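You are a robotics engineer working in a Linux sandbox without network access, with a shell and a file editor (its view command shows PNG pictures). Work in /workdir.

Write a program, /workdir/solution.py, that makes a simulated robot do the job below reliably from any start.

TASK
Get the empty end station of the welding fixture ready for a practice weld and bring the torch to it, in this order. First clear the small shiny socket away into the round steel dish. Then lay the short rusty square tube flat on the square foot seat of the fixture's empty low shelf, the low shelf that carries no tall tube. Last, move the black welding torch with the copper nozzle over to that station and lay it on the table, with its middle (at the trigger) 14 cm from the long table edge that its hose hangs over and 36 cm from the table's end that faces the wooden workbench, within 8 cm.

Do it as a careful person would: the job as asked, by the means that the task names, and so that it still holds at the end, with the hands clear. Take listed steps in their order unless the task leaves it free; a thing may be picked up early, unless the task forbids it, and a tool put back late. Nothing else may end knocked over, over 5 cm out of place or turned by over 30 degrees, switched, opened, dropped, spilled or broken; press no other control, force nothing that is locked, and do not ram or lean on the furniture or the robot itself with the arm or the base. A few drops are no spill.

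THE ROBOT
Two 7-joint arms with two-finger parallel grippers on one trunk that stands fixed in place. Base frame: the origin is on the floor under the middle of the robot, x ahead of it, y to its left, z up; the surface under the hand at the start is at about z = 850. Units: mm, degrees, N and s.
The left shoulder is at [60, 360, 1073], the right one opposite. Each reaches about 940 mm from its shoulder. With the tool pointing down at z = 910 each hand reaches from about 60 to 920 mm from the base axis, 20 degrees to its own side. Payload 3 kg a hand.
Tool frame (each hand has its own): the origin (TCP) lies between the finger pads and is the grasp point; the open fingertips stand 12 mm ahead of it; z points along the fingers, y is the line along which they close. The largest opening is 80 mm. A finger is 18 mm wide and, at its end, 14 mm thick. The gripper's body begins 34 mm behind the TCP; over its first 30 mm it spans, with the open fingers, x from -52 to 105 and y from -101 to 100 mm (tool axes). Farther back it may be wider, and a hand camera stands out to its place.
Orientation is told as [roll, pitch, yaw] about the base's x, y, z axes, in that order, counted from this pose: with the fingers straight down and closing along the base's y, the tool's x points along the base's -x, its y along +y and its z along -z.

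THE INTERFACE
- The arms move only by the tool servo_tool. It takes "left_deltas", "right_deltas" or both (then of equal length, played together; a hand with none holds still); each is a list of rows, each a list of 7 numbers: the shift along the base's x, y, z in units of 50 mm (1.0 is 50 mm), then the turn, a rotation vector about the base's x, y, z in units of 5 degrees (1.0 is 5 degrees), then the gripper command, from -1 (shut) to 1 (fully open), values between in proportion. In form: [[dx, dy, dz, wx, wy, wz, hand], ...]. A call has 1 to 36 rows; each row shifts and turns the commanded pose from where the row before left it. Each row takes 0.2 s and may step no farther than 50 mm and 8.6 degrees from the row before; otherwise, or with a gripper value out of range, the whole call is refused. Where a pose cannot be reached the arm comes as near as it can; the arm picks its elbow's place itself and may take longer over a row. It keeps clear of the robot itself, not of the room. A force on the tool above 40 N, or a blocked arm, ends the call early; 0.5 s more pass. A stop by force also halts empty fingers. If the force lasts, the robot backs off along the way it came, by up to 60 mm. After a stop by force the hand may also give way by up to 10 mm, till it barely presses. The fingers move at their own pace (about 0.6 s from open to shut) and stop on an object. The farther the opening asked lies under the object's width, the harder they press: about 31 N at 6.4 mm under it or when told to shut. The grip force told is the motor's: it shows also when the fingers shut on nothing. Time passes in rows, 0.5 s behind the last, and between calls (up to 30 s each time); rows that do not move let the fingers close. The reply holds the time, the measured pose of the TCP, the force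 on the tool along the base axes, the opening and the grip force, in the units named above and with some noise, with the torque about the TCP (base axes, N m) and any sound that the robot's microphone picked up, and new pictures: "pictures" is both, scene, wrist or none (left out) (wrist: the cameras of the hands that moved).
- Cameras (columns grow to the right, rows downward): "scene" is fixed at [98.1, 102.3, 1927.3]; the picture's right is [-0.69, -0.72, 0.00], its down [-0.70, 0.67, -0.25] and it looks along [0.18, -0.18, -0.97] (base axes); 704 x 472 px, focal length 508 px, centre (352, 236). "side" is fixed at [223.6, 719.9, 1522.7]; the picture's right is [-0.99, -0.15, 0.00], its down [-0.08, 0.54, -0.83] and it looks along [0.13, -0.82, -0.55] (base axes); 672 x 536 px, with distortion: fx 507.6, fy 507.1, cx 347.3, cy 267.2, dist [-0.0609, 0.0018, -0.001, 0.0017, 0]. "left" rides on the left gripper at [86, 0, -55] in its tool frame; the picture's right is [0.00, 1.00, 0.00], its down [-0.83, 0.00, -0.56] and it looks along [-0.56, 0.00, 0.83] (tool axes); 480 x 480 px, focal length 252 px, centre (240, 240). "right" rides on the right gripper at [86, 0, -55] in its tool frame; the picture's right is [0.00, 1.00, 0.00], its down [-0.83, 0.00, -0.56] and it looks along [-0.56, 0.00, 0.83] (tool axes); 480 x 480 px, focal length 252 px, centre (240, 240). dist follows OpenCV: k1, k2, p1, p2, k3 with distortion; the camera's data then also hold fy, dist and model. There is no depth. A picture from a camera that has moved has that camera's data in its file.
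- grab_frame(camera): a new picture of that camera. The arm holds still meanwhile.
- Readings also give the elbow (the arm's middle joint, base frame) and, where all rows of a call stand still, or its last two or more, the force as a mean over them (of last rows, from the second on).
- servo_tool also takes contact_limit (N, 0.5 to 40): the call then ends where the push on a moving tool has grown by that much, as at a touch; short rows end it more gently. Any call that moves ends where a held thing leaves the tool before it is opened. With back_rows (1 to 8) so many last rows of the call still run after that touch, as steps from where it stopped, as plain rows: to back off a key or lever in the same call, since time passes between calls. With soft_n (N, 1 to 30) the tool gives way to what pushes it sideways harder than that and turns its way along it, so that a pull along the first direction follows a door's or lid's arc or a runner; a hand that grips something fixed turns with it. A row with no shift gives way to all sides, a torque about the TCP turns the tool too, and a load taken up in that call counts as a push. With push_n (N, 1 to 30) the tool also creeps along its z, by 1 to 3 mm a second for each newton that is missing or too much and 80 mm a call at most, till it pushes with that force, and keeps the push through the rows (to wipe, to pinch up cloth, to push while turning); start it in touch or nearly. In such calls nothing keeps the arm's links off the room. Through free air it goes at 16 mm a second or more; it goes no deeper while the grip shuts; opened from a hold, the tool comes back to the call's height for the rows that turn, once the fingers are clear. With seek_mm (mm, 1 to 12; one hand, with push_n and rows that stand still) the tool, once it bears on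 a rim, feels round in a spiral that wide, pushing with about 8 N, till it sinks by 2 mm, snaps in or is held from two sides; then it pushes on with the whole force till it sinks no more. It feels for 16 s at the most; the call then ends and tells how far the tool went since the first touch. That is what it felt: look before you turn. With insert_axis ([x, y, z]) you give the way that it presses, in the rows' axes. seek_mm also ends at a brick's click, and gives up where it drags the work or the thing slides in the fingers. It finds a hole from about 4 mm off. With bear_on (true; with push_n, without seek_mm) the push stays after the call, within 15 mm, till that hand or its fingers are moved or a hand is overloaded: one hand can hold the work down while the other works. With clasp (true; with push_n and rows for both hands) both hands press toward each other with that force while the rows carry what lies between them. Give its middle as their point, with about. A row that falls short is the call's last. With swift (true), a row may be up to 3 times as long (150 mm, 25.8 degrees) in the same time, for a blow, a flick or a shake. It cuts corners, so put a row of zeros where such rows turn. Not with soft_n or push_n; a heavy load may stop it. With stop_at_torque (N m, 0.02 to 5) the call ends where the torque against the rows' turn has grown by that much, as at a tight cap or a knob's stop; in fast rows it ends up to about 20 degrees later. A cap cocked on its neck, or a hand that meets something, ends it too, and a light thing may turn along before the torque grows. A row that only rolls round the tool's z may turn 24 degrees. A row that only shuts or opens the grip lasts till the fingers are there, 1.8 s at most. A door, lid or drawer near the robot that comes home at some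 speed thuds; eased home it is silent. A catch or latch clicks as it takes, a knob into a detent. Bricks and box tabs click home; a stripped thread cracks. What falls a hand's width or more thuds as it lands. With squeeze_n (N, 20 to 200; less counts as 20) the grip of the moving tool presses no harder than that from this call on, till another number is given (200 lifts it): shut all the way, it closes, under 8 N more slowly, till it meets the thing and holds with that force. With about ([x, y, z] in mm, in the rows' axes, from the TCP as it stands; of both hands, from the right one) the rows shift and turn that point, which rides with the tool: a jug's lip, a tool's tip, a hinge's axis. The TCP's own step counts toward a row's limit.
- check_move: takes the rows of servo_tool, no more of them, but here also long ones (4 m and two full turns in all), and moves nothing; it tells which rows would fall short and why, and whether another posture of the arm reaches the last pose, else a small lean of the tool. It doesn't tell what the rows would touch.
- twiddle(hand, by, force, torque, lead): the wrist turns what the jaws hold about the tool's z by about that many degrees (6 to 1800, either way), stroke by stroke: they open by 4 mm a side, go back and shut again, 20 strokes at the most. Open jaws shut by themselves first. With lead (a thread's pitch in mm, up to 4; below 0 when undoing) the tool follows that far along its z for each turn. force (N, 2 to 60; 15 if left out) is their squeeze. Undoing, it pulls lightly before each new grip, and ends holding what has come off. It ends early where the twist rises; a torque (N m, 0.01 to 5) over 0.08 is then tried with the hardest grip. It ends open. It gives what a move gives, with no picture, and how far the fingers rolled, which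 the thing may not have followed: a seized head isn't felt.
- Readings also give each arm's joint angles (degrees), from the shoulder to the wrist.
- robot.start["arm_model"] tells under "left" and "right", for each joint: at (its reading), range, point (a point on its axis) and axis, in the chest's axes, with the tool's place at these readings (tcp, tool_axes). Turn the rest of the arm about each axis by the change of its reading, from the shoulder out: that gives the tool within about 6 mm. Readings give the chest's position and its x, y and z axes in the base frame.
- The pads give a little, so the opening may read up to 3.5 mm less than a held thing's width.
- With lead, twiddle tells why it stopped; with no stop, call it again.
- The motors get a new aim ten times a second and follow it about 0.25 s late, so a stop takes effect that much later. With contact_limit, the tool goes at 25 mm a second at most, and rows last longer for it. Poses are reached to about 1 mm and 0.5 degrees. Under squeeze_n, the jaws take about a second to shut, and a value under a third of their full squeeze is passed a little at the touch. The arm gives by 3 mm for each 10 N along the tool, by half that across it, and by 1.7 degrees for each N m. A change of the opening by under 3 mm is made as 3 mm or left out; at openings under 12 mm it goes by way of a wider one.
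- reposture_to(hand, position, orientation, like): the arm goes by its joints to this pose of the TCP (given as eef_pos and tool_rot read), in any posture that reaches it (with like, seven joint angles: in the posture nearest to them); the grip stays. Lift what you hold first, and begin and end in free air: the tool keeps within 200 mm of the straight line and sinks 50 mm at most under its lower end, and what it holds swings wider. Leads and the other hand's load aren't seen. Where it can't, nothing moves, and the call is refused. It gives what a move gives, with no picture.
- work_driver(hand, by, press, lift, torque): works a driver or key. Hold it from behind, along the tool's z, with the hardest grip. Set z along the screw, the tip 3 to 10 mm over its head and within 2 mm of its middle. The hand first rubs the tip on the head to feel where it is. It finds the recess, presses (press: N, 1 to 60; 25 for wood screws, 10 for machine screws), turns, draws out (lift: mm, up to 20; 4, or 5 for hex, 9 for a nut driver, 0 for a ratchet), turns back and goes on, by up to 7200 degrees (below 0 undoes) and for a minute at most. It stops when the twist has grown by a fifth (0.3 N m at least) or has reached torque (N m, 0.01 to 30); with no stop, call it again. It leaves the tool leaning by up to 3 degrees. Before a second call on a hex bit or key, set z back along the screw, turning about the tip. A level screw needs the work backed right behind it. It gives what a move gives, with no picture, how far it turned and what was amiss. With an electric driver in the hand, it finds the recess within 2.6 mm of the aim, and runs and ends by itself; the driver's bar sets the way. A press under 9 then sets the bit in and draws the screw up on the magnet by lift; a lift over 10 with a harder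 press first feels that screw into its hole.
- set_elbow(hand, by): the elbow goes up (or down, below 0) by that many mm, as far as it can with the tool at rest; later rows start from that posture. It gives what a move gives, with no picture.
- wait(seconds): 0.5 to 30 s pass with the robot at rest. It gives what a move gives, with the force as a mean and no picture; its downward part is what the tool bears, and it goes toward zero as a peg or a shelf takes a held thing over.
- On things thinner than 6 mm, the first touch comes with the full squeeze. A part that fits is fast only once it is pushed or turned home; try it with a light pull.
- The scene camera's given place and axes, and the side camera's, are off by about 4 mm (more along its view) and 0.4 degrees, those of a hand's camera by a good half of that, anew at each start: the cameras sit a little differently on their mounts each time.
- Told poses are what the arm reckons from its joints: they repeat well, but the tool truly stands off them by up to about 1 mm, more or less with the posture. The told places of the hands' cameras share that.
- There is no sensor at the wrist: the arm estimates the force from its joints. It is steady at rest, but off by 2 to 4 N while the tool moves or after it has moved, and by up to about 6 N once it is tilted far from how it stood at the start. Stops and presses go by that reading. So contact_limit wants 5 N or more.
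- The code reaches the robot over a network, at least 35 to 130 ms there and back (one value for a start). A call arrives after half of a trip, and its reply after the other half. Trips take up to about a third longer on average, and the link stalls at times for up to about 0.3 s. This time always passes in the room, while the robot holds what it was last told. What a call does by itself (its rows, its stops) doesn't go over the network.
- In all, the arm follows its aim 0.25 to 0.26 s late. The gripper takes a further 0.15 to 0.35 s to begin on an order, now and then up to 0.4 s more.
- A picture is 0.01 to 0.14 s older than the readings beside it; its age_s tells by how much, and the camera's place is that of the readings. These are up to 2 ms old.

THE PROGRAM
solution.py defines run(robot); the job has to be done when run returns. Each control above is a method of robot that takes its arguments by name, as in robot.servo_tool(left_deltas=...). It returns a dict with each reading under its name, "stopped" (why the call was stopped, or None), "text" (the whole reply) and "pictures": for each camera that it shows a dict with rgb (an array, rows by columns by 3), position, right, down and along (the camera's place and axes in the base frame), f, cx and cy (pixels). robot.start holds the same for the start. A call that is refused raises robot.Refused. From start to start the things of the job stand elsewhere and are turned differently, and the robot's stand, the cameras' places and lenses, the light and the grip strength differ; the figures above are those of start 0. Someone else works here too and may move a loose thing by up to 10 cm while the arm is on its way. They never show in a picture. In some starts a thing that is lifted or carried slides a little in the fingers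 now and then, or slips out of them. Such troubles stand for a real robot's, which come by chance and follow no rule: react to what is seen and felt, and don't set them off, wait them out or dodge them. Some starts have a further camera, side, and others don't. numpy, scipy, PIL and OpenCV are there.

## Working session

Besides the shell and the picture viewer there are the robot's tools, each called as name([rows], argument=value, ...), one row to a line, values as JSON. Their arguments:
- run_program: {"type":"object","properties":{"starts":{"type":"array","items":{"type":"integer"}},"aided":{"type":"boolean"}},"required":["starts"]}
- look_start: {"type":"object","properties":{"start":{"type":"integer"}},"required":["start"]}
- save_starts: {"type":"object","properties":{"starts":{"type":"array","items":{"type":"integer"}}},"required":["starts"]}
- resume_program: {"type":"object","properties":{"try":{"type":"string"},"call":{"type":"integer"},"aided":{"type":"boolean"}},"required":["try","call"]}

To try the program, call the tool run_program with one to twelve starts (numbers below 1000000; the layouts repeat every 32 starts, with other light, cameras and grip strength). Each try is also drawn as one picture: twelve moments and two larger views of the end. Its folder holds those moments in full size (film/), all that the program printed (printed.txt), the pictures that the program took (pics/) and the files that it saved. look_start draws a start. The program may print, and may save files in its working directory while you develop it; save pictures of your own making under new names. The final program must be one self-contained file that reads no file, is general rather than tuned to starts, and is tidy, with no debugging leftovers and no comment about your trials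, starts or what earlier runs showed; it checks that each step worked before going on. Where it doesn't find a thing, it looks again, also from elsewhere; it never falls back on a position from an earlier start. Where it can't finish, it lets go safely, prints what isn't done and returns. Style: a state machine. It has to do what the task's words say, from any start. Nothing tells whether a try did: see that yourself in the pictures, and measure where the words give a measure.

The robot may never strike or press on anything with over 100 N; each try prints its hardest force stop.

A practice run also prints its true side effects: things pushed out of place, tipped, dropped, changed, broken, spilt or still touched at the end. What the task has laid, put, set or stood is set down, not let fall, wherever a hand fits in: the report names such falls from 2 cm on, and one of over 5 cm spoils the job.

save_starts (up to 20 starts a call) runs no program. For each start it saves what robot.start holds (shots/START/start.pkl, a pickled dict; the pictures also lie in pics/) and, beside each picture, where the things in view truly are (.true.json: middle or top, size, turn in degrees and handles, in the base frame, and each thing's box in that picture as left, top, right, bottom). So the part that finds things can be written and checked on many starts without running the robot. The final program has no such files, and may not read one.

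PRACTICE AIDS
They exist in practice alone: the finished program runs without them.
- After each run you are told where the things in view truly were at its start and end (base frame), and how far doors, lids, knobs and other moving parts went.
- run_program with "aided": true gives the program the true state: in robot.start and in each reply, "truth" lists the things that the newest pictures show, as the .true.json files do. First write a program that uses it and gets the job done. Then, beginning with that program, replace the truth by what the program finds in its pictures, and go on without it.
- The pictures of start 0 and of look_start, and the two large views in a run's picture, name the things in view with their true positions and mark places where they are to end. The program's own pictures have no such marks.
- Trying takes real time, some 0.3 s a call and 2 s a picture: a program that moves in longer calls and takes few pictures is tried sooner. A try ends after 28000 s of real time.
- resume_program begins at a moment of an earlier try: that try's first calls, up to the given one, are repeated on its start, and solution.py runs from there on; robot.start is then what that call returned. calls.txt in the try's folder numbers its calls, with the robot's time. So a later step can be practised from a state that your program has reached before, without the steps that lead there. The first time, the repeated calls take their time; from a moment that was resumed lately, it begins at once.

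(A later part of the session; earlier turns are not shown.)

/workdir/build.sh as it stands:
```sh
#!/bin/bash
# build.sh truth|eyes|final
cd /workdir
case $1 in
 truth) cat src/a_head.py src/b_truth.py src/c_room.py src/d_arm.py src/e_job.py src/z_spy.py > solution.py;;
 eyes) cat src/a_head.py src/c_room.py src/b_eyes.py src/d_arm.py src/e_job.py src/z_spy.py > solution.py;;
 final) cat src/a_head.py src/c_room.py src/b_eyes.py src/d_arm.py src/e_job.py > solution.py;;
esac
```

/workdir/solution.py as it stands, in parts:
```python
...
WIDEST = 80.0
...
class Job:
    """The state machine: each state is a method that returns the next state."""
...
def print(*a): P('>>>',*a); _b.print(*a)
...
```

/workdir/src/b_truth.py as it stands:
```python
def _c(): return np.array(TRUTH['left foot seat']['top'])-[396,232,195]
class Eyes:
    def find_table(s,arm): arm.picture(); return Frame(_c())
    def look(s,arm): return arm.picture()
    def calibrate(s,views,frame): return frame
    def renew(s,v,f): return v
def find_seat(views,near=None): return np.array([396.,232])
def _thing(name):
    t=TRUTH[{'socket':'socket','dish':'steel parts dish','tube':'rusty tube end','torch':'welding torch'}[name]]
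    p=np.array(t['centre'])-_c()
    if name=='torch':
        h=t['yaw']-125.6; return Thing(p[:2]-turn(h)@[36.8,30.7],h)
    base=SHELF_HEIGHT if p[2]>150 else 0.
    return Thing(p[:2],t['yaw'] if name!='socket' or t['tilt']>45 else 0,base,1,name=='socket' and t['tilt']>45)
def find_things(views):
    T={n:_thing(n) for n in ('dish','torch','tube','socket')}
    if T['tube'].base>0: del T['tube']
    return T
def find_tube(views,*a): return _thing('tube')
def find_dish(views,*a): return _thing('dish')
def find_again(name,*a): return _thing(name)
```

```bash
cd /workdir && cat src/d_arm.py src/z_spy.py; cat res.py
```

```text
# ---------------------------------------------------------------- moving

class Arm:
    """One arm, moved through hand poses that are told in a level frame."""

    def __init__(self, robot, side):
        self.robot, self.side = robot, side
        self.reply = robot.start
        self.frame = Frame(np.array([0.0, 0.0, TABLE_HEIGHT]))
        self.opening = WIDEST
        self.yaw = self.reading("tool_rot")[2]    # in the base frame, counted past full turns

    def reading(self, name):
        return self.reply[f"{self.side}_{name}"]

    @property
    def width(self):
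        return self.reading("gripper_width")

    def measured(self):
        """The TCP's place and the tool's axes in the base frame."""
        rotation = Rotation.from_euler("xyz", self.reading("tool_rot"), degrees=True)
        return np.array(self.reading("eef_pos"), float), rotation.as_matrix() @ FINGERS_DOWN

    @property
    def pose(self):
        _, lean, yaw = self.reading("tool_rot")
        return self.frame.from_base(np.array([*self.reading("eef_pos"), self.yaw + wrap(yaw - self.yaw), lean]))

    def rows(self, poses):
        """The rows that lead from the measured pose through these poses."""
        place, axes = self.measured()
        rows = []
        for pose in map(self.frame.to_base, poses):
            spin = Rotation.from_matrix(tool_axes(pose) @ axes.T).as_rotvec(degrees=True)
            rows.append([*((pose[:3] - place) / 50), *(spin / 5), self.opening / 40 - 1])
            place, axes = pose[:3], tool_axes(pose)
        return [[float(value) for value in row] for row in rows]

    def play(self, poses, **options):
        """Run one call through the poses; tell why it stopped early, if it did."""
        rows = self.rows(poses)
        self.reply = self.robot.servo_tool(**{f"{self.side}_deltas": rows}, **options)
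        self.yaw = self.frame.to_base(self.pose)[3]
        return self.reply["stopped"]

    def move(self, *waypoints, speed=200.0):
        """Go through the waypoints in straight legs that start and end gently."""
        for end in waypoints:
            start = self.pose
            change = end - start
            spin = abs(change[3]) + abs(change[4])
            if np.linalg.norm(change[:3]) < 2 and spin < 1:
                continue
            count = max(np.linalg.norm(change[:3]) / (0.2 * speed), spin / 7.5) * np.pi / 2
            legs = int(np.ceil(max(count / 32, spin / 150)))
            ease = (1 - np.cos(np.linspace(0, np.pi, int(count / legs) + 3)[1:])) / 2
            for leg in range(legs):
                stopped = self.play(start + change * ((leg + ease[:, None]) / legs))
                if stopped:
                    raise Setback(f"the move was stopped ({stopped})")
            miss = np.abs(self.pose - end)
            if miss[:3].max() > 12 or miss[3:].max() > 6:
                raise Setback("the arm fell short of its aim")

    def touch(self, end, force=8.0):
        """Creep straight to the end; tell whether something was met on the way."""
        start = self.pose
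        count = int(np.clip(np.linalg.norm((end - start)[:3]) / 4, 2, 36))
        return self.play(np.linspace(start, end, count + 1)[1:], contact_limit=force)

    def grip(self, opening):
        self.opening = opening
        still = [0.0] * 6 + [opening / 40 - 1]
        self.reply = self.robot.servo_tool(**{f"{self.side}_deltas": [still] * 4})

    def reaches(self, path):
        """Whether the arm can follow these waypoints from where it stands."""
        poses, start = [], self.pose
        for end in path:
            legs = int(np.ceil(max(abs(end[3] - start[3]) / 60, 1)))
            poses.extend(np.linspace(start, end, legs + 1)[1:])
            start = end
        try:
            answer = self.robot.check_move(**{f"{self.side}_deltas": self.rows(poses)})
        except self.robot.Refused:
            return False
        return "every row is in reach" in answer["text"]

    def shoulder(self):
        place = np.add(self.robot.start["arm_model"][self.side]["point"][1], self.reply["chest position"])
        return self.frame.from_base(np.array([*place, 0, 0]))[:3]

    def raise_elbow(self):
        self.reply = self.robot.set_elbow(hand=self.side, by=200)

    def picture(self):
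        return self.robot.grab_frame(camera=self.side)["pictures"][self.side]


# ======================= dev only: logging
import pickle, time as _time, builtins as _b, traceback as _tb
TRUTH={}; CORNER=[np.zeros(3)]; LOG=open('log.txt','w'); SHOTS=[]; TAG=['']
def P(*a): _b.print(*a,file=LOG,flush=True)
def print(*a): P('>>>',*a); _b.print(*a)
def _short(k): return {'socket':'so','steel parts dish':'di','rusty tube end':'tu','welding torch':'to'}.get(k)
class Spy:
    def __init__(s,r):
        s.r=r; s.start=r.start; s.Refused=r.Refused; s.n=0; s.note(r.start)
    def note(s,rep):
        for t in sorted(rep.get('truth',[]),key=lambda t:t['name']!='left foot seat'):
            if t['name']=='left foot seat': CORNER[0]=np.array(t['top'])-[396,232,195]
            o=TRUTH.get(t['name'])
            if _short(t['name']) and (o is None or np.abs(np.subtract(o['centre'],t['centre'])).max()>1.5 or abs(wrap(o['yaw']-t['yaw']))>2): P('      truth',_short(t['name']),(np.array(t['centre'])-CORNER[0]).tolist(),t['yaw'],t['tilt'])
            TRUTH[t['name']]=t
    def __getattr__(s,k):
        def f(**kw):
            rep=getattr(s.r,k)(**kw); s.note(rep); s.n+=1
            if k in('servo_tool','set_elbow'):
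                h='left' if 'left_deltas' in kw else 'right'
                P('  ',s.n,rep['time_s'],h[0],(rep[h+'_eef_pos']-CORNER[0]).round(1).tolist(),rep[h+'_tool_rot'],'w',rep[h+'_gripper_width'],'F',rep[h+'_ft_force'],'q',[round(v) for v in rep[h+'_joint angles']],rep['stopped'] or '',[l for l in rep['text'].split('\n') if 'sound' in l or 'hear' in l or 'thud' in l] or '')
            if k=='check_move' and 'every row' not in rep['text']: P('   check',rep['text'])
            if k=='grab_frame':
                p=rep['pictures'][kw['camera']]; P('   pic',len(SHOTS))
                SHOTS.append(dict(pic={a:b for a,b in p.items() if a!='rgb'},tag=TAG[0],truth={n:dict(t) for n,t in TRUTH.items()},seen=[t['name'] for t in rep.get('truth',[])],reply={a:b for a,b in rep.items() if a not in('pictures','truth')},n=s.n,last=s.last))
                SHOTS[-1]['pic']['png']=cv2.imencode('.png',p['rgb'])[1]
            if 'right_eef_pos' in rep: s.last={a:b for a,b in rep.items() if a.startswith('right')}
            return rep
        return f
for _n in 'make_way locate_table locate_seat calibrate survey pick_socket pick_tube pick_torch place_socket place_tube place_torch shift_tube recover give_up finish miss'.split():
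    def _w(f):
        def g(self):
            TAG[0]=f.__name__; t=_time.process_time(); P('STATE',f.__name__)
            try: return f(self)
            finally: P('   cpu',round(_time.process_time()-t,1),{k:(np.round(v.xy,1).tolist(),round(float(v.heading),1),round(float(v.base)),round(float(v.score),2),v.lying) for k,v in self.room.things.items()} if self.room else '')
        g.__name__=f.__name__; return g
    if hasattr(Job,_n): setattr(Job,_n,_w(getattr(Job,_n)))
def _logged(f):
    def g(*a,**k):
        t=f(*a,**k); P('    ',f.__name__,len(a[0]),t and ((np.round(t.xy,1).tolist(),round(float(t.heading),1),t.base,'%.2f'%t.score) if isinstance(t,Thing) else t)); return t
    g.__name__=f.__name__; return g
for _n in 'find_corner find_seat find_dish find_torch find_tube find_standing_socket find_lying_socket'.split(): globals()[_n]=_logged(globals()[_n])
def run(robot):
    job=Job(Spy(robot))
    try: job.run()
    except Exception: P(_tb.format_exc()); raise
    finally:
        P('frame',job.arm.frame,'seat',job.room.seat if job.room else None,'mount',job.eyes.mount.round(2)); pickle.dump((job.eyes.mount,job.arm.frame.origin,job.arm.frame.yaw),open('cal.pkl','wb'))
        pickle.dump(SHOTS,open('shots.pkl','wb'))
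# verdict of aided runs from the logged truth
import sys,glob,re,numpy as np
for d in sorted(glob.glob(f'/workdir/runs/{sys.argv[1]}_start*')):
    L=open(d+'/log.txt').read(); T={}
    for m in re.finditer(r'truth (\w\w) \[(.*?)\] (\S+) (\S+)',L): T.setdefault(m[1],[]).append([*map(float,m[2].split(',')),float(m[3]),float(m[4])])
    so,di,tu,to=(np.array(T[k][-1]) for k in ('so','di','tu','to'))
    st=re.findall(r'STATE (\w+)',L)[5:]
    F=[np.linalg.norm([float(x) for x in m.split(',')]) for m in re.findall(r' F \[(.*?)\]',L)]
    print(d[-14:].split('/')[-1],'so',(so[:2]-di[:2]),so[2],so[4],'di',di[:2]-T['di'][0][:2],'tu',tu-[396,232,208,0,0],'to',to[:2]-[140,360],to[3:],'F',round(max(F)),' '.join(s[:2]+s.split('_')[1][:2] if '_' in s else s[:3] for s in st))
```

```bash
cd /workdir && cat > odd4.py <<'EOF'
# dev: skip the socket, force an end-on grasp for the first pick of the tube
_ip=Job.in_place; Job.in_place=lambda self,name: name=='socket' or _ip(self,name)
_tg=tube_grasps; _N=[0]
def tube_grasps(tube):
    g=_tg(tube)
    return g if _N[0] else [x for x in g if x.opening==WIDEST]
_sh=Job.shift_tube
def _s(self):
    _N[0]=1
    return _sh(self)
_s.__name__='shift_tube'
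Job.shift_tube=_s
EOF
./build.sh eyes; cat odd4.py >> solution.py; python3 -m py_compile solution.py && echo ok
```

```text
ok
```

run_program(starts=[104,101,106], aided=true)

```text
start 104: the program ran to its end; ended at 410 s after 235 calls; force stops 0; side effects: none; picture: runs/015_start104/film.png
truly, at the start (base frame, mm): socket middle [367.0, -126.0, 864.0], turned 48.0 degrees; steel parts dish middle [458.0, -263.0, 871.0], turned -38.0 degrees; rusty tube end middle [558.0, -74.0, 863.0], turned 35.0 degrees; left foot seat top [746.0, -118.0, 1045.0], turned 90.0 degrees; welding torch middle [463.0, 154.0, 868.0], turned 90.0 degrees; welding table rear corner top [485.0, -140.0, 850.0], turned 90.0 degrees; middle clamp bar middle [786.0, 162.0, 1182.0], turned to 0.0 degrees (shut -1.0, open 82.0); left clamp lever middle [771.0, -297.0, 1381.0], turned to -0.0 degrees (shut 0.0, open 58.0); mitred upright middle [746.0, 419.0, 1299.0], turned -90.0 degrees; left push clamp lever middle [779.0, -186.0, 1336.0], turned to 98.0 degrees (shut 0.0, open 98.0); welding fixture middle [763.0, 152.0, 1156.0], turned 90.0 degrees; left clamp bar middle [787.0, -162.0, 1381.0], turned to 0.0 degrees (shut -1.0, open 82.0); middle clamp lever middle [922.0, 162.0, 1168.0], turned to -0.0 degrees (shut 0.0, open 58.0); foot plate middle [741.0, 426.0, 1048.0], turned 90.0 degrees; knurled table bolt middle [725.0, 275.0, 862.0], turned 90.0 degrees; gas nozzle middle [621.0, 64.0, 872.0], turned 90.0 degrees
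truly, at the end (base frame, mm): socket middle [367.0, -126.0, 864.0], turned 48.0 degrees; steel parts dish middle [458.0, -263.0, 871.0], turned -38.0 degrees; rusty tube end middle [747.0, -117.0, 1058.0], turned 0.0 degrees; left foot seat top [746.0, -118.0, 1045.0], turned 90.0 degrees; welding torch middle [491.0, 6.0, 868.0], turned 74.0 degrees; welding table rear corner top [485.0, -140.0, 850.0], turned 90.0 degrees; torch trigger middle [464.0, 31.0, 868.0], slid to -0.0 (shut 0.0, open 5.0); gas nozzle middle [618.0, -124.0, 868.0], turned 74.0 degrees; knurled table bolt middle [725.0, -25.0, 862.0], turned 90.0 degrees; welding fixture middle [763.0, 152.0, 1156.0], turned 90.0 degrees; left push clamp lever middle [779.0, -186.0, 1336.0], turned to 98.0 degrees (shut 0.0, open 98.0); middle clamp bar middle [786.0, 162.0, 1182.0], turned to -0.0 degrees (shut -1.0, open 82.0); left clamp bar middle [787.0, -162.0, 1381.0], turned to -0.0 degrees (shut -1.0, open 82.0); knurled table bolt middle [825.0, -75.0, 862.0], turned 90.0 degrees; left clamp lever middle [771.0, -297.0, 1381.0], turned to 0.0 degrees (shut 0.0, open 58.0)
truly, parts that move: middle clamp bar turns from -1 (shut) to 82 (open) degrees: 0 at the start, 0 to 0 on the way, -0 at the end; left clamp lever turns from 0 (shut) to 58 (open) degrees: -0 at the start, -0 to -0 on the way, 0 at the end; left push clamp lever turns from 0 (shut) to 98 (open) degrees: 98 at the start, 98 to 98 on the way, 98 at the end; left clamp bar turns from -1 (shut) to 82 (open) degrees: 0 at the start, 0 to 0 on the way, -0 at the end; middle clamp lever turns from 0 (shut) to 58 (open) degrees: -0 at the start, -0 to -0 on the way, -0 at the end; torch trigger slides from 0 (shut) to 5 (open) mm: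 -0 at the start, -0 to -0 on the way, -0 at the end
pick_tube: the move was stopped (stopped in row 6 (right hand): the held thing left the tool; the commanded pose is now the measured one)
pick_tube: the tube is no longer where it was
Done.

start 101: the program ran to its end; ended at 270 s after 166 calls; force stops 0; side effects: none; picture: runs/015_start101/film.png
truly, at the start (base frame, mm): socket middle [551.0, -31.0, 864.0], turned -63.0 degrees; steel parts dish middle [515.0, -269.0, 871.0], turned -100.0 degrees; rusty tube end middle [509.0, -95.0, 863.0], turned -75.0 degrees; left foot seat top [746.0, -118.0, 1045.0], turned 90.0 degrees; welding torch middle [463.0, 154.0, 868.0], turned 90.0 degrees; welding table rear corner top [485.0, -140.0, 850.0], turned 90.0 degrees; left push clamp plunger middle [739.0, -170.0, 1336.0], slid to 12.1 (shut -1.0, open 14.0); left push clamp lever middle [779.0, -186.0, 1336.0], turned to 98.0 degrees (shut 0.0, open 98.0); left clamp lever middle [771.0, -297.0, 1381.0], turned to -0.0 degrees (shut 0.0, open 58.0); left clamp bar middle [787.0, -162.0, 1381.0], turned to 0.0 degrees (shut -1.0, open 82.0); middle clamp bar middle [786.0, 162.0, 1182.0], turned to 0.0 degrees (shut -1.0, open 82.0); mitred upright middle [746.0, 419.0, 1299.0], turned -90.0 degrees; welding fixture middle [763.0, 152.0, 1156.0], turned 90.0 degrees; torch trigger middle [430.0, 171.0, 867.0], slid to -0.0 (shut 0.0, open 5.0); right clamp bar middle [787.0, 460.0, 1387.0], turned to 0.0 degrees (shut -1.0, open 82.0); foot plate middle [741.0, 426.0, 1048.0], turned 90.0 degrees
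truly, at the end (base frame, mm): socket middle [551.0, -31.0, 864.0], turned -63.0 degrees; steel parts dish middle [515.0, -269.0, 871.0], turned -100.0 degrees; rusty tube end middle [747.0, -118.0, 1058.0], turned -1.0 degrees; left foot seat top [746.0, -118.0, 1045.0], turned 90.0 degrees; welding torch middle [490.0, 6.0, 868.0], turned 73.0 degrees; welding table rear corner top [485.0, -140.0, 850.0], turned 90.0 degrees; torch trigger middle [462.0, 31.0, 868.0], slid to -0.0 (shut 0.0, open 5.0); gas nozzle middle [616.0, -125.0, 868.0], turned 73.0 degrees; knurled table bolt middle [725.0, -25.0, 862.0], turned 90.0 degrees; left push clamp plunger middle [739.0, -170.0, 1336.0], slid to 12.1 (shut -1.0, open 14.0); welding fixture middle [763.0, 152.0, 1156.0], turned 90.0 degrees; left push clamp lever middle [779.0, -186.0, 1336.0], turned to 98.0 degrees (shut 0.0, open 98.0); middle clamp bar middle [786.0, 162.0, 1182.0], turned to -0.0 degrees (shut -1.0, open 82.0); left clamp bar middle [787.0, -162.0, 1381.0], turned to -0.0 degrees (shut -1.0, open 82.0); knurled table bolt middle [825.0, -75.0, 862.0], turned 90.0 degrees
truly, parts that move: left push clamp plunger slides from -1 (shut) to 14 (open) mm: 12.1 at the start, 12.1 to 12.1 on the way, 12.1 at the end; left push clamp lever turns from 0 (shut) to 98 (open) degrees: 98 at the start, 98 to 98 on the way, 98 at the end; left clamp lever turns from 0 (shut) to 58 (open) degrees: -0 at the start, -0 to -0 on the way, 0 at the end; left clamp bar turns from -1 (shut) to 82 (open) degrees: 0 at the start, 0 to 0 on the way, -0 at the end; middle clamp bar turns from -1 (shut) to 82 (open) degrees: 0 at the start, 0 to 0 on the way, -0 at the end; torch trigger slides from 0 (shut) to 5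 (open) mm: -0 at the start, -0 to -0 on the way, -0 at the end; right clamp bar turns from -1 (shut) to 82 (open) degrees: 0 at the start, 0 to 0 on the way, 0 at the end; middle clamp lever turns from 0 (shut) to 58 (open) degrees: -0 at the start, -0 to -0 on the way, -0 at the end
Done.

start 106: the program ran to its end; ended at 284 s after 167 calls; force stops 0; side effects: none; picture: runs/015_start106/film.png
truly, at the start (base frame, mm): socket middle [484.0, -237.0, 864.0], turned 130.0 degrees; steel parts dish middle [341.0, -228.0, 871.0], turned -94.0 degrees; rusty tube end middle [408.0, -90.0, 863.0], turned -115.0 degrees; left foot seat top [646.0, -118.0, 1045.0], turned 90.0 degrees; welding torch middle [350.0, 130.0, 868.0], turned 77.0 degrees; welding table rear corner top [385.0, -140.0, 850.0], turned 90.0 degrees; middle clamp bar middle [686.0, 162.0, 1182.0], turned to 0.0 degrees (shut -1.0, open 82.0); welding fixture middle [663.0, 152.0, 1156.0], turned 90.0 degrees; mitred upright middle [646.0, 419.0, 1299.0], turned -90.0 degrees; middle clamp lever middle [822.0, 162.0, 1168.0], turned to -0.0 degrees (shut 0.0, open 58.0)
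truly, at the end (base frame, mm): socket middle [484.0, -237.0, 864.0], turned 130.0 degrees; steel parts dish middle [341.0, -228.0, 871.0], turned -94.0 degrees; rusty tube end middle [646.0, -116.0, 1058.0], turned 1.0 degrees; left foot seat top [646.0, -118.0, 1045.0], turned 90.0 degrees; welding torch middle [391.0, 7.0, 868.0], turned 74.0 degrees; welding table rear corner top [385.0, -140.0, 850.0], turned 90.0 degrees; torch trigger middle [364.0, 32.0, 868.0], slid to -0.0 (shut 0.0, open 5.0); gas nozzle middle [518.0, -123.0, 868.0], turned 74.0 degrees; knurled table bolt middle [625.0, -25.0, 862.0], turned 90.0 degrees; welding fixture middle [663.0, 152.0, 1156.0], turned 90.0 degrees; mitred upright middle [646.0, 419.0, 1299.0], turned -90.0 degrees; middle clamp bar middle [686.0, 162.0, 1182.0], turned to -0.0 degrees (shut -1.0, open 82.0); knurled table bolt middle [725.0, -75.0, 862.0], turned 90.0 degrees; foot plate middle [641.0, 426.0, 1048.0], turned 90.0 degrees
truly, parts that move: middle clamp bar turns from -1 (shut) to 82 (open) degrees: 0 at the start, 0 to 0 on the way, -0 at the end; middle clamp lever turns from 0 (shut) to 58 (open) degrees: -0 at the start, -0 to -0 on the way, -0 at the end; torch trigger slides from 0 (shut) to 5 (open) mm: -0 at the start, -0 to -0 on the way, -0 at the end
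Done.
```

```bash
cd /workdir && for s in 104 101 106; do echo == $s; grep -E 'STATE|truth|>>>|cpu' runs/015_start$s/log.txt | cut -c1-220; done
```

```text
== 104
      truth so [17.0, 224.0, 14.0] 48.0 0
      truth di [108.0, 87.0, 21.0] -38.0 0
      truth tu [208.0, 276.0, 13.0] 35.0 0
      truth to [113.0, 504.0, 18.0] 90.0 89
STATE make_way
   cpu 0.0 
STATE locate_table
   cpu 0.2 
STATE locate_seat
   cpu 0.2 {}
STATE calibrate
   cpu 1.0 {}
STATE survey
   cpu 2.9 {'dish': ([108.3, 86.8], 0.0, 0, 0.44, False), 'torch': ([66.6, 502.6], -35.8, 0, 0.9, False), 'tube': ([207.8, 276.3], 36.0, 0, 0.51, False), 'socket': ([16.7, 224.0], 0.0, 0, 0.48, False)}
STATE pick_tube
      truth tu [208.0, 275.0, 54.0] 35.0 0
   cpu 0.5 {'dish': ([108.3, 86.8], 0.0, 0, 0.44, False), 'torch': ([66.6, 502.6], -35.8, 0, 0.9, False), 'socket': ([16.7, 224.0], 0.0, 0, 0.48, False)}
STATE place_tube
   cpu 0.0 {'dish': ([108.3, 86.8], 0.0, 0, 0.44, False), 'torch': ([66.6, 502.6], -35.8, 0, 0.9, False), 'socket': ([16.7, 224.0], 0.0, 0, 0.48, False)}
STATE shift_tube
      truth tu [172.0, 300.0, 55.0] 90.0 0
      truth tu [171.0, 300.0, 38.0] 90.0 0
      truth tu [171.0, 300.0, 13.0] 90.0 0
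   cpu 0.4 {'dish': ([108.3, 86.8], 0.0, 0, 0.44, False), 'torch': ([66.6, 502.6], -35.8, 0, 0.9, False), 'socket': ([16.7, 224.0], 0.0, 0, 0.48, False)}
STATE survey
   cpu 2.5 {'dish': ([108.3, 86.6], 0.0, 0, 0.44, False), 'torch': ([66.2, 502.8], -35.9, 0, 0.91, False), 'tube': ([170.6, 299.6], 88.0, 0, 0.5, False), 'socket': ([16.5, 223.9], 0.0, 0, 0.48, False)}
STATE pick_tube
      truth tu [172.0, 319.0, 13.0] 90.0 0
   cpu 0.6 {'dish': ([108.3, 86.6], 0.0, 0, 0.44, False), 'torch': ([66.2, 502.8], -35.9, 0, 0.91, False), 'socket': ([16.5, 223.9], 0.0, 0, 0.48, False)}
>>> pick_tube: the move was stopped (stopped in row 6 (right hand): the held thing left the tool; the commanded pose is now the measured one)
STATE recover
   cpu 0.0 {'dish': ([108.3, 86.6], 0.0, 0, 0.44, False), 'torch': ([66.2, 502.8], -35.9, 0, 0.91, False), 'socket': ([16.5, 223.9], 0.0, 0, 0.48, False)}
STATE survey
   cpu 2.6 {'dish': ([108.3, 86.8], 0.0, 0, 0.44, False), 'torch': ([66.7, 502.8], -35.8, 0, 0.91, False), 'tube': ([172.4, 318.8], 92.0, 0, 0.53, False), 'socket': ([16.8, 224.0], 0.0, 0, 0.49, False)}
STATE pick_tube
      truth tu [213.0, 234.0, 13.0] 90.0 0
   cpu 0.7 {'dish': ([108.3, 86.8], 0.0, 0, 0.44, False), 'torch': ([66.7, 502.8], -35.8, 0, 0.91, False), 'tube': ([172.0, 319.1], 90.0, 0, 0.58, False), 'socket': ([16.8, 224.0], 0.0, 0, 0.49, False)}
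>>> pick_tube: the tube is no longer where it was
STATE recover
   cpu 0.0 {'dish': ([108.3, 86.8], 0.0, 0, 0.44, False), 'torch': ([66.7, 502.8], -35.8, 0, 0.91, False), 'tube': ([172.0, 319.1], 90.0, 0, 0.58, False), 'socket': ([16.8, 224.0], 0.0, 0, 0.49, False)}
STATE survey
   cpu 3.9 {'dish': ([108.3, 86.7], 0.0, 0, 0.44, False), 'torch': ([66.7, 502.6], -35.8, 0, 0.9, False), 'tube': ([212.1, 234.4], 88.0, 0, 0.51, False), 'socket': ([16.8, 223.9], 0.0, 0, 0.48, False)}
STATE pick_tube
      truth tu [212.0, 205.0, 54.0] 90.0 0
   cpu 1.1 {'dish': ([108.3, 86.7], 0.0, 0, 0.44, False), 'torch': ([66.7, 502.6], -35.8, 0, 0.9, False), 'socket': ([16.8, 223.9], 0.0, 0, 0.48, False)}
STATE place_tube
      truth tu [167.0, 205.0, 54.0] 90.0 0
      truth tu [166.0, 233.0, 53.0] 90.0 0
      truth tu [106.0, 233.0, 54.0] 90.0 0
      truth tu [107.0, 233.0, 243.0] 90.0 0
      truth tu [107.0, 233.0, 243.0] -135.0 0
      truth tu [107.0, 232.0, 243.0] 0.0 0
      truth tu [167.0, 233.0, 243.0] 0.0 1
      truth tu [396.0, 233.0, 243.0] 0.0 0
      truth tu [397.0, 233.0, 232.0] 0.0 0
      truth tu [397.0, 233.0, 208.0] 0.0 0
   cpu 0.3 {'dish': ([108.3, 86.7], 0.0, 0, 0.44, False), 'torch': ([66.7, 502.6], -35.8, 0, 0.9, False), 'socket': ([16.8, 223.9], 0.0, 0, 0.48, False)}
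STATE survey
   cpu 3.6 {'dish': ([108.4, 86.7], 0.0, 0, 0.44, False), 'torch': ([66.5, 502.7], -35.9, 0, 0.9, False), 'tube': ([397.9, 233.4], 0.0, 195, 0.45, False), 'socket': ([16.7, 224.0], 0.0, 0, 0.48, False)}
STATE pick_torch
      truth to [115.0, 506.0, 59.0] 90.0 90
   cpu 0.3 {'dish': ([108.4, 86.7], 0.0, 0, 0.44, False), 'tube': ([397.9, 233.4], 0.0, 195, 0.45, False), 'socket': ([16.7, 224.0], 0.0, 0, 0.48, False)}
STATE place_torch
      truth to [141.0, 356.0, 60.0] 74.0 89
      truth to [141.0, 356.0, 44.0] 74.0 89
      truth to [141.0, 356.0, 18.0] 74.0 90
   cpu 0.8 {'dish': ([108.4, 86.7], 0.0, 0, 0.44, False), 'tube': ([397.9, 233.4], 0.0, 195, 0.45, False), 'socket': ([16.7, 224.0], 0.0, 0, 0.48, False)}
STATE survey
   cpu 3.8 {'dish': ([108.4, 86.9], 0.0, 0, 0.44, False), 'torch': ([95.7, 368.3], -51.9, 0, 0.9, False), 'tube': ([397.5, 233.5], 0.0, 195, 0.45, False), 'socket': ([16.7, 224.1], 0.0, 0, 0.47, False)}
STATE finish
   cpu 0.0 {'dish': ([108.4, 86.9], 0.0, 0, 0.44, False), 'torch': ([95.7, 368.3], -51.9, 0, 0.9, False), 'tube': ([397.5, 233.5], 0.0, 195, 0.45, False), 'socket': ([16.7, 224.1], 0.0, 0, 0.47, False)}
>>> Done.
== 101
      truth so [201.0, 319.0, 14.0] -63.0 0
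      truth di [165.0, 81.0, 21.0] -100.0 0
      truth tu [159.0, 255.0, 13.0] -75.0 0
      truth to [113.0, 504.0, 18.0] 90.0 89
STATE make_way
   cpu 0.0 
STATE locate_table
   cpu 0.3 
STATE locate_seat
   cpu 0.2 {}
STATE calibrate
   cpu 0.9 {}
STATE survey
   cpu 3.8 {'dish': ([165.0, 80.7], 0.0, 0, 0.49, False), 'torch': ([66.6, 502.8], -35.9, 0, 0.91, False), 'tube': ([159.2, 255.2], 104.0, 0, 0.56, False), 'socket': ([201.0, 319.3], 0.0, 0, 0.47, False)}
STATE pick_tube
      truth tu [158.0, 256.0, 55.0] -75.0 1
   cpu 0.5 {'dish': ([165.0, 80.7], 0.0, 0, 0.49, False), 'torch': ([66.6, 502.8], -35.9, 0, 0.91, False), 'socket': ([201.0, 319.3], 0.0, 0, 0.47, False)}
STATE place_tube
   cpu 0.0 {'dish': ([165.0, 80.7], 0.0, 0, 0.49, False), 'torch': ([66.6, 502.8], -35.9, 0, 0.91, False), 'socket': ([201.0, 319.3], 0.0, 0, 0.47, False)}
STATE shift_tube
      truth tu [119.0, 300.0, 55.0] -91.0 0
      truth tu [119.0, 300.0, 39.0] -91.0 0
      truth tu [120.0, 300.0, 13.0] -91.0 1
   cpu 0.3 {'dish': ([165.0, 80.7], 0.0, 0, 0.49, False), 'torch': ([66.6, 502.8], -35.9, 0, 0.91, False), 'socket': ([201.0, 319.3], 0.0, 0, 0.47, False)}
STATE survey
   cpu 3.1 {'dish': ([164.7, 80.9], 0.0, 0, 0.49, False), 'torch': ([66.4, 502.7], -35.8, 0, 0.91, False), 'tube': ([120.1, 299.6], 88.0, 0, 0.46, False), 'socket': ([200.9, 319.3], 0.0, 0, 0.45, False)}
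STATE pick_tube
      truth tu [120.0, 299.0, 55.0] -90.0 0
   cpu 0.6 {'dish': ([164.7, 80.9], 0.0, 0, 0.49, False), 'torch': ([66.4, 502.7], -35.8, 0, 0.91, False), 'socket': ([200.9, 319.3], 0.0, 0, 0.45, False)}
STATE place_tube
      truth tu [166.0, 231.0, 54.0] -91.0 0
      truth tu [105.0, 231.0, 55.0] -90.0 0
      truth tu [104.0, 230.0, 244.0] -91.0 0
      truth tu [107.0, 233.0, 244.0] -1.0 0
      truth tu [167.0, 232.0, 243.0] 0.0 0
      truth tu [397.0, 232.0, 244.0] 0.0 0
      truth tu [397.0, 232.0, 234.0] 0.0 0
      truth tu [397.0, 232.0, 208.0] -1.0 0
   cpu 0.2 {'dish': ([164.7, 80.9], 0.0, 0, 0.49, False), 'torch': ([66.4, 502.7], -35.8, 0, 0.91, False), 'socket': ([200.9, 319.3], 0.0, 0, 0.45, False)}
STATE survey
   cpu 3.7 {'dish': ([165.1, 80.7], 0.0, 0, 0.49, False), 'torch': ([66.7, 502.9], -35.8, 0, 0.9, False), 'tube': ([397.0, 232.6], 0.0, 195, 0.44, False), 'socket': ([201.2, 319.2], 0.0, 0, 0.5, False)}
STATE pick_torch
      truth to [112.0, 504.0, 60.0] 90.0 89
   cpu 0.3 {'dish': ([165.1, 80.7], 0.0, 0, 0.49, False), 'tube': ([397.0, 232.6], 0.0, 195, 0.44, False), 'socket': ([201.2, 319.2], 0.0, 0, 0.5, False)}
STATE place_torch
      truth to [141.0, 356.0, 60.0] 73.0 89
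      truth to [140.0, 356.0, 45.0] 73.0 89
      truth to [139.0, 355.0, 18.0] 74.0 90
   cpu 0.6 {'dish': ([165.1, 80.7], 0.0, 0, 0.49, False), 'tube': ([397.0, 232.6], 0.0, 195, 0.44, False), 'socket': ([201.2, 319.2], 0.0, 0, 0.5, False)}
STATE survey
   cpu 3.5 {'dish': ([165.1, 81.1], 0.0, 0, 0.48, False), 'torch': ([94.3, 368.7], -52.3, 0, 0.91, False), 'tube': ([397.8, 232.5], 0.0, 195, 0.45, False), 'socket': ([201.3, 319.4], 0.0, 0, 0.46, False)}
STATE finish
   cpu 0.0 {'dish': ([165.1, 81.1], 0.0, 0, 0.48, False), 'torch': ([94.3, 368.7], -52.3, 0, 0.91, False), 'tube': ([397.8, 232.5], 0.0, 195, 0.45, False), 'socket': ([201.3, 319.4], 0.0, 0, 0.46, False)}
>>> Done.
== 106
      truth so [234.0, 113.0, 14.0] 130.0 0
      truth di [91.0, 122.0, 21.0] -94.0 0
      truth tu [158.0, 260.0, 13.0] -115.0 0
      truth to [100.0, 480.0, 18.0] 77.0 89
STATE make_way
   cpu 0.0 
STATE locate_table
   cpu 0.3 
STATE locate_seat
   cpu 0.3 {}
STATE calibrate
   cpu 0.9 {}
STATE survey
   cpu 2.7 {'dish': ([91.8, 122.0], 0.0, 0, 0.42, False), 'torch': ([53.4, 489.0], -48.8, 0, 0.92, False), 'tube': ([157.9, 260.0], 64.0, 0, 0.54, False), 'socket': ([233.9, 113.0], 0.0, 0, 0.55, False)}
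STATE pick_tube
      truth tu [158.0, 261.0, 54.0] -115.0 1
   cpu 0.6 {'dish': ([91.8, 122.0], 0.0, 0, 0.42, False), 'torch': ([53.4, 489.0], -48.8, 0, 0.92, False), 'socket': ([233.9, 113.0], 0.0, 0, 0.55, False)}
STATE place_tube
   cpu 0.0 {'dish': ([91.8, 122.0], 0.0, 0, 0.42, False), 'torch': ([53.4, 489.0], -48.8, 0, 0.92, False), 'socket': ([233.9, 113.0], 0.0, 0, 0.55, False)}
STATE shift_tube
      truth tu [170.0, 260.0, 54.0] -89.0 1
      truth tu [171.0, 261.0, 39.0] -89.0 0
      truth tu [171.0, 261.0, 13.0] -89.0 0
   cpu 0.4 {'dish': ([91.8, 122.0], 0.0, 0, 0.42, False), 'torch': ([53.4, 489.0], -48.8, 0, 0.92, False), 'socket': ([233.9, 113.0], 0.0, 0, 0.55, False)}
STATE survey
   cpu 2.7 {'dish': ([91.7, 122.0], 0.0, 0, 0.43, False), 'torch': ([53.2, 488.6], -48.7, 0, 0.91, False), 'tube': ([170.1, 261.0], 92.0, 0, 0.51, False), 'socket': ([233.8, 113.0], 0.0, 0, 0.56, False)}
STATE pick_tube
      truth tu [169.0, 292.0, 54.0] -90.0 0
   cpu 0.6 {'dish': ([91.7, 122.0], 0.0, 0, 0.43, False), 'torch': ([53.2, 488.6], -48.7, 0, 0.91, False), 'socket': ([233.8, 113.0], 0.0, 0, 0.56, False)}
STATE place_tube
      truth tu [167.0, 264.0, 54.0] -90.0 0
      truth tu [106.0, 264.0, 55.0] -90.0 0
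      truth tu [107.0, 263.0, 242.0] -90.0 0
      truth tu [106.0, 264.0, 244.0] 0.0 0
      truth tu [167.0, 263.0, 242.0] 0.0 0
      truth tu [166.0, 234.0, 244.0] 0.0 0
      truth tu [396.0, 233.0, 243.0] 0.0 0
      truth tu [397.0, 234.0, 233.0] 0.0 0
      truth tu [396.0, 234.0, 208.0] 1.0 0
   cpu 0.3 {'dish': ([91.7, 122.0], 0.0, 0, 0.43, False), 'torch': ([53.2, 488.6], -48.7, 0, 0.91, False), 'socket': ([233.8, 113.0], 0.0, 0, 0.56, False)}
STATE survey
   cpu 4.0 {'dish': ([91.6, 122.2], 0.0, 0, 0.43, False), 'torch': ([53.3, 488.8], -48.7, 0, 0.91, False), 'tube': ([397.1, 233.1], 0.0, 195, 0.46, False), 'socket': ([233.8, 113.0], 0.0, 0, 0.55, False)}
STATE pick_torch
      truth to [100.0, 480.0, 60.0] 77.0 89
   cpu 0.3 {'dish': ([91.6, 122.2], 0.0, 0, 0.43, False), 'tube': ([397.1, 233.1], 0.0, 195, 0.46, False), 'socket': ([233.8, 113.0], 0.0, 0, 0.55, False)}
STATE place_torch
      truth to [141.0, 357.0, 59.0] 74.0 89
      truth to [141.0, 356.0, 43.0] 74.0 89
      truth to [141.0, 356.0, 18.0] 74.0 90
   cpu 0.5 {'dish': ([91.6, 122.2], 0.0, 0, 0.43, False), 'tube': ([397.1, 233.1], 0.0, 195, 0.46, False), 'socket': ([233.8, 113.0], 0.0, 0, 0.55, False)}
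STATE survey
   cpu 4.0 {'dish': ([91.8, 122.0], 0.0, 0, 0.42, False), 'torch': ([95.3, 369.1], -52.2, 0, 0.91, False), 'tube': ([397.2, 233.0], 0.0, 195, 0.46, False), 'socket': ([233.9, 113.0], 0.0, 0, 0.54, False)}
STATE finish
   cpu 0.0 {'dish': ([91.8, 122.0], 0.0, 0, 0.42, False), 'torch': ([95.3, 369.1], -52.2, 0, 0.91, False), 'tube': ([397.2, 233.0], 0.0, 195, 0.46, False), 'socket': ([233.9, 113.0], 0.0, 0, 0.54, False)}
>>> Done.
```

View /workdir/runs/015_start104/film.png

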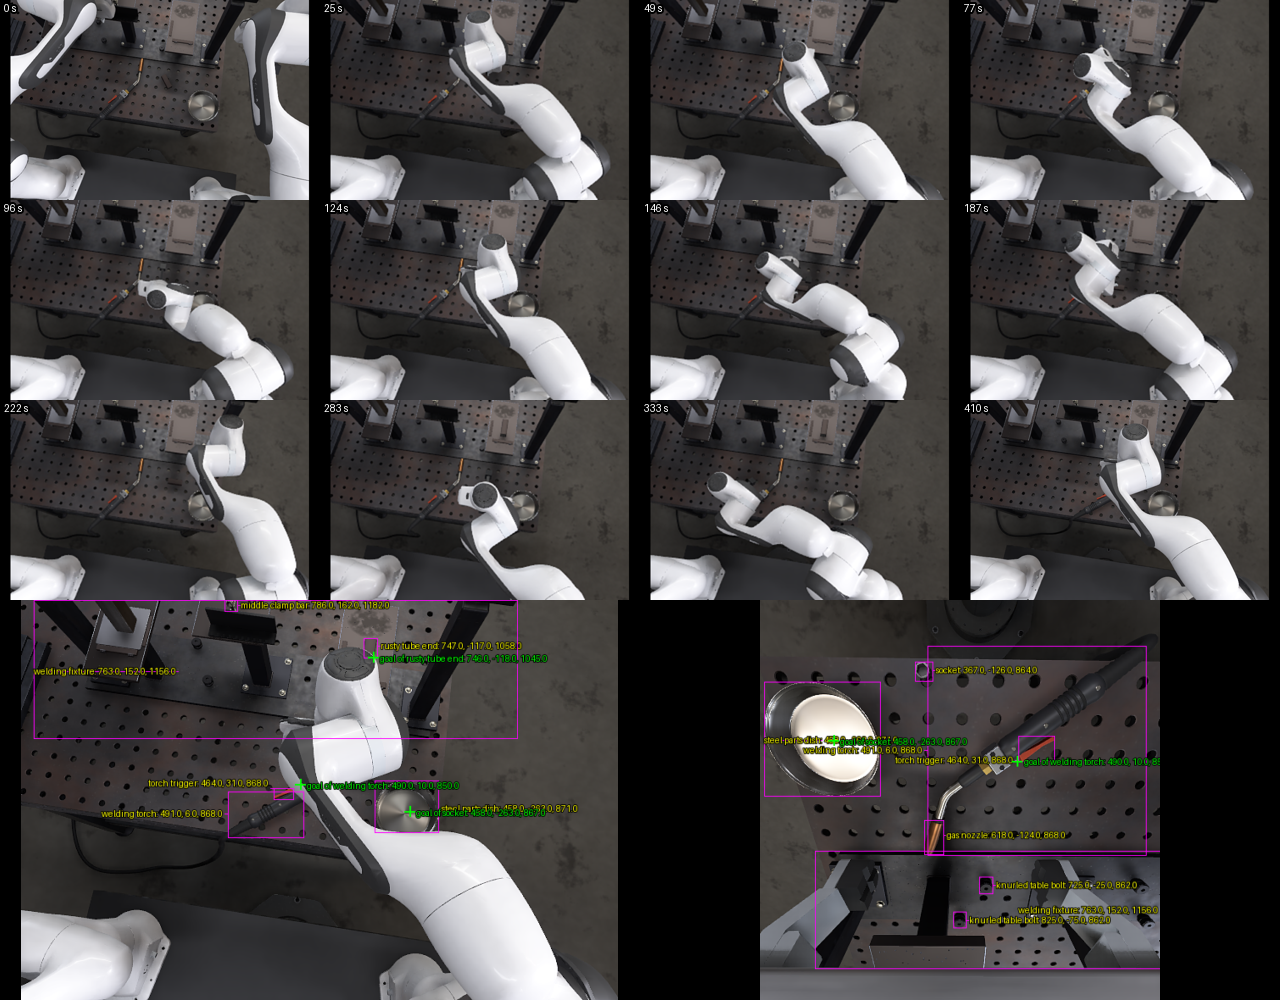

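```bash
cd /workdir && ./build.sh final && python3 -m py_compile solution.py && (python3 -m pyflakes solution.py 2>&1 | head; python3 - <<'EOF'
import ast,re,collections
s=open('solution.py').read(); t=ast.parse(s)
names=collections.Counter(re.findall(r'[A-Za-z_]\w*',s))
defs=[]
for n in ast.walk(t):
    if isinstance(n,(ast.FunctionDef,ast.ClassDef)): defs.append(n.name)
    if isinstance(n,ast.Name) and isinstance(n.ctx,ast.Store): defs.append(n.id)
    if isinstance(n,ast.alias): defs.append(n.asname or n.name)
    if isinstance(n,ast.Attribute) and isinstance(n.ctx,ast.Store): defs.append(n.attr)
print('used once:',sorted({d for d in defs if names[d]<2}))
print('max line',max(map(len,s.split('\n'))),'lines',s.count('\n'))
print([ (i+1,len(l)) for i,l in enumerate(s.split('\n')) if len(l)>120])
print(re.findall(r'.*(?:truth|open\(|pickle|debug|start 0|trial).*',s))
EOF
); grep -n -B3 -A2 '^# -----' solution.py | head -80
```

```text
python3.13: No module named pyflakes
used once: []
max line 120 lines 1247
[]
[]
65-    """A step did not go as planned; the state machine looks again and retries."""
66-
67-
68:# ---------------------------------------------------------------- geometry
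69-
70-def turn(degrees):
--
126-        return self.xy + np.asarray(local, float) @ turn(self.heading).T
127-
128-
129:# ---------------------------------------------------------------- keeping clear
130-
131-def box_points(low, high, step=16.0):
--
287-        return waypoints
288-
289-
290:# ---------------------------------------------------------------- seeing
291-
292-WORK_AREA = (0, 0), (315, 620)    # the table in front of the fixture
--
658-            return replace(before, xy=before.xy + bar.xy - trigger)
659-    return None
660-
661:# ---------------------------------------------------------------- moving
662-
663-class Arm:
--
758-        return self.robot.grab_frame(camera=self.side)["pictures"][self.side]
759-
760-
761:# ---------------------------------------------------------------- choosing how to hold
762-
763-HOVER = 42.0
--
841-                heapq.heappush(queue, (costs[index] - 2 * min(share, roomy) ** 0.5, index, True))
842-
843-
844:# ---------------------------------------------------------------- the job
845-
846-STEPS = {"socket": "in the dish", "tube": "on the seat", "torch": "at the station"}
```

```bash
cd /workdir && echo >> src/b_eyes.py && ./build.sh final && sed -n 656,664p solution.py && python3 -m py_compile solution.py && md5sum solution.py
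```

```text
    for bar in red_bars(views, *around(trigger, 60)):
        if abs(wrap(bar.heading - before.heading, 180)) < 10:
            return replace(before, xy=before.xy + bar.xy - trigger)
    return None


# ---------------------------------------------------------------- moving

class Arm:
10eb4437dbfcf4eba3d36001afba9fbc  solution.py
```

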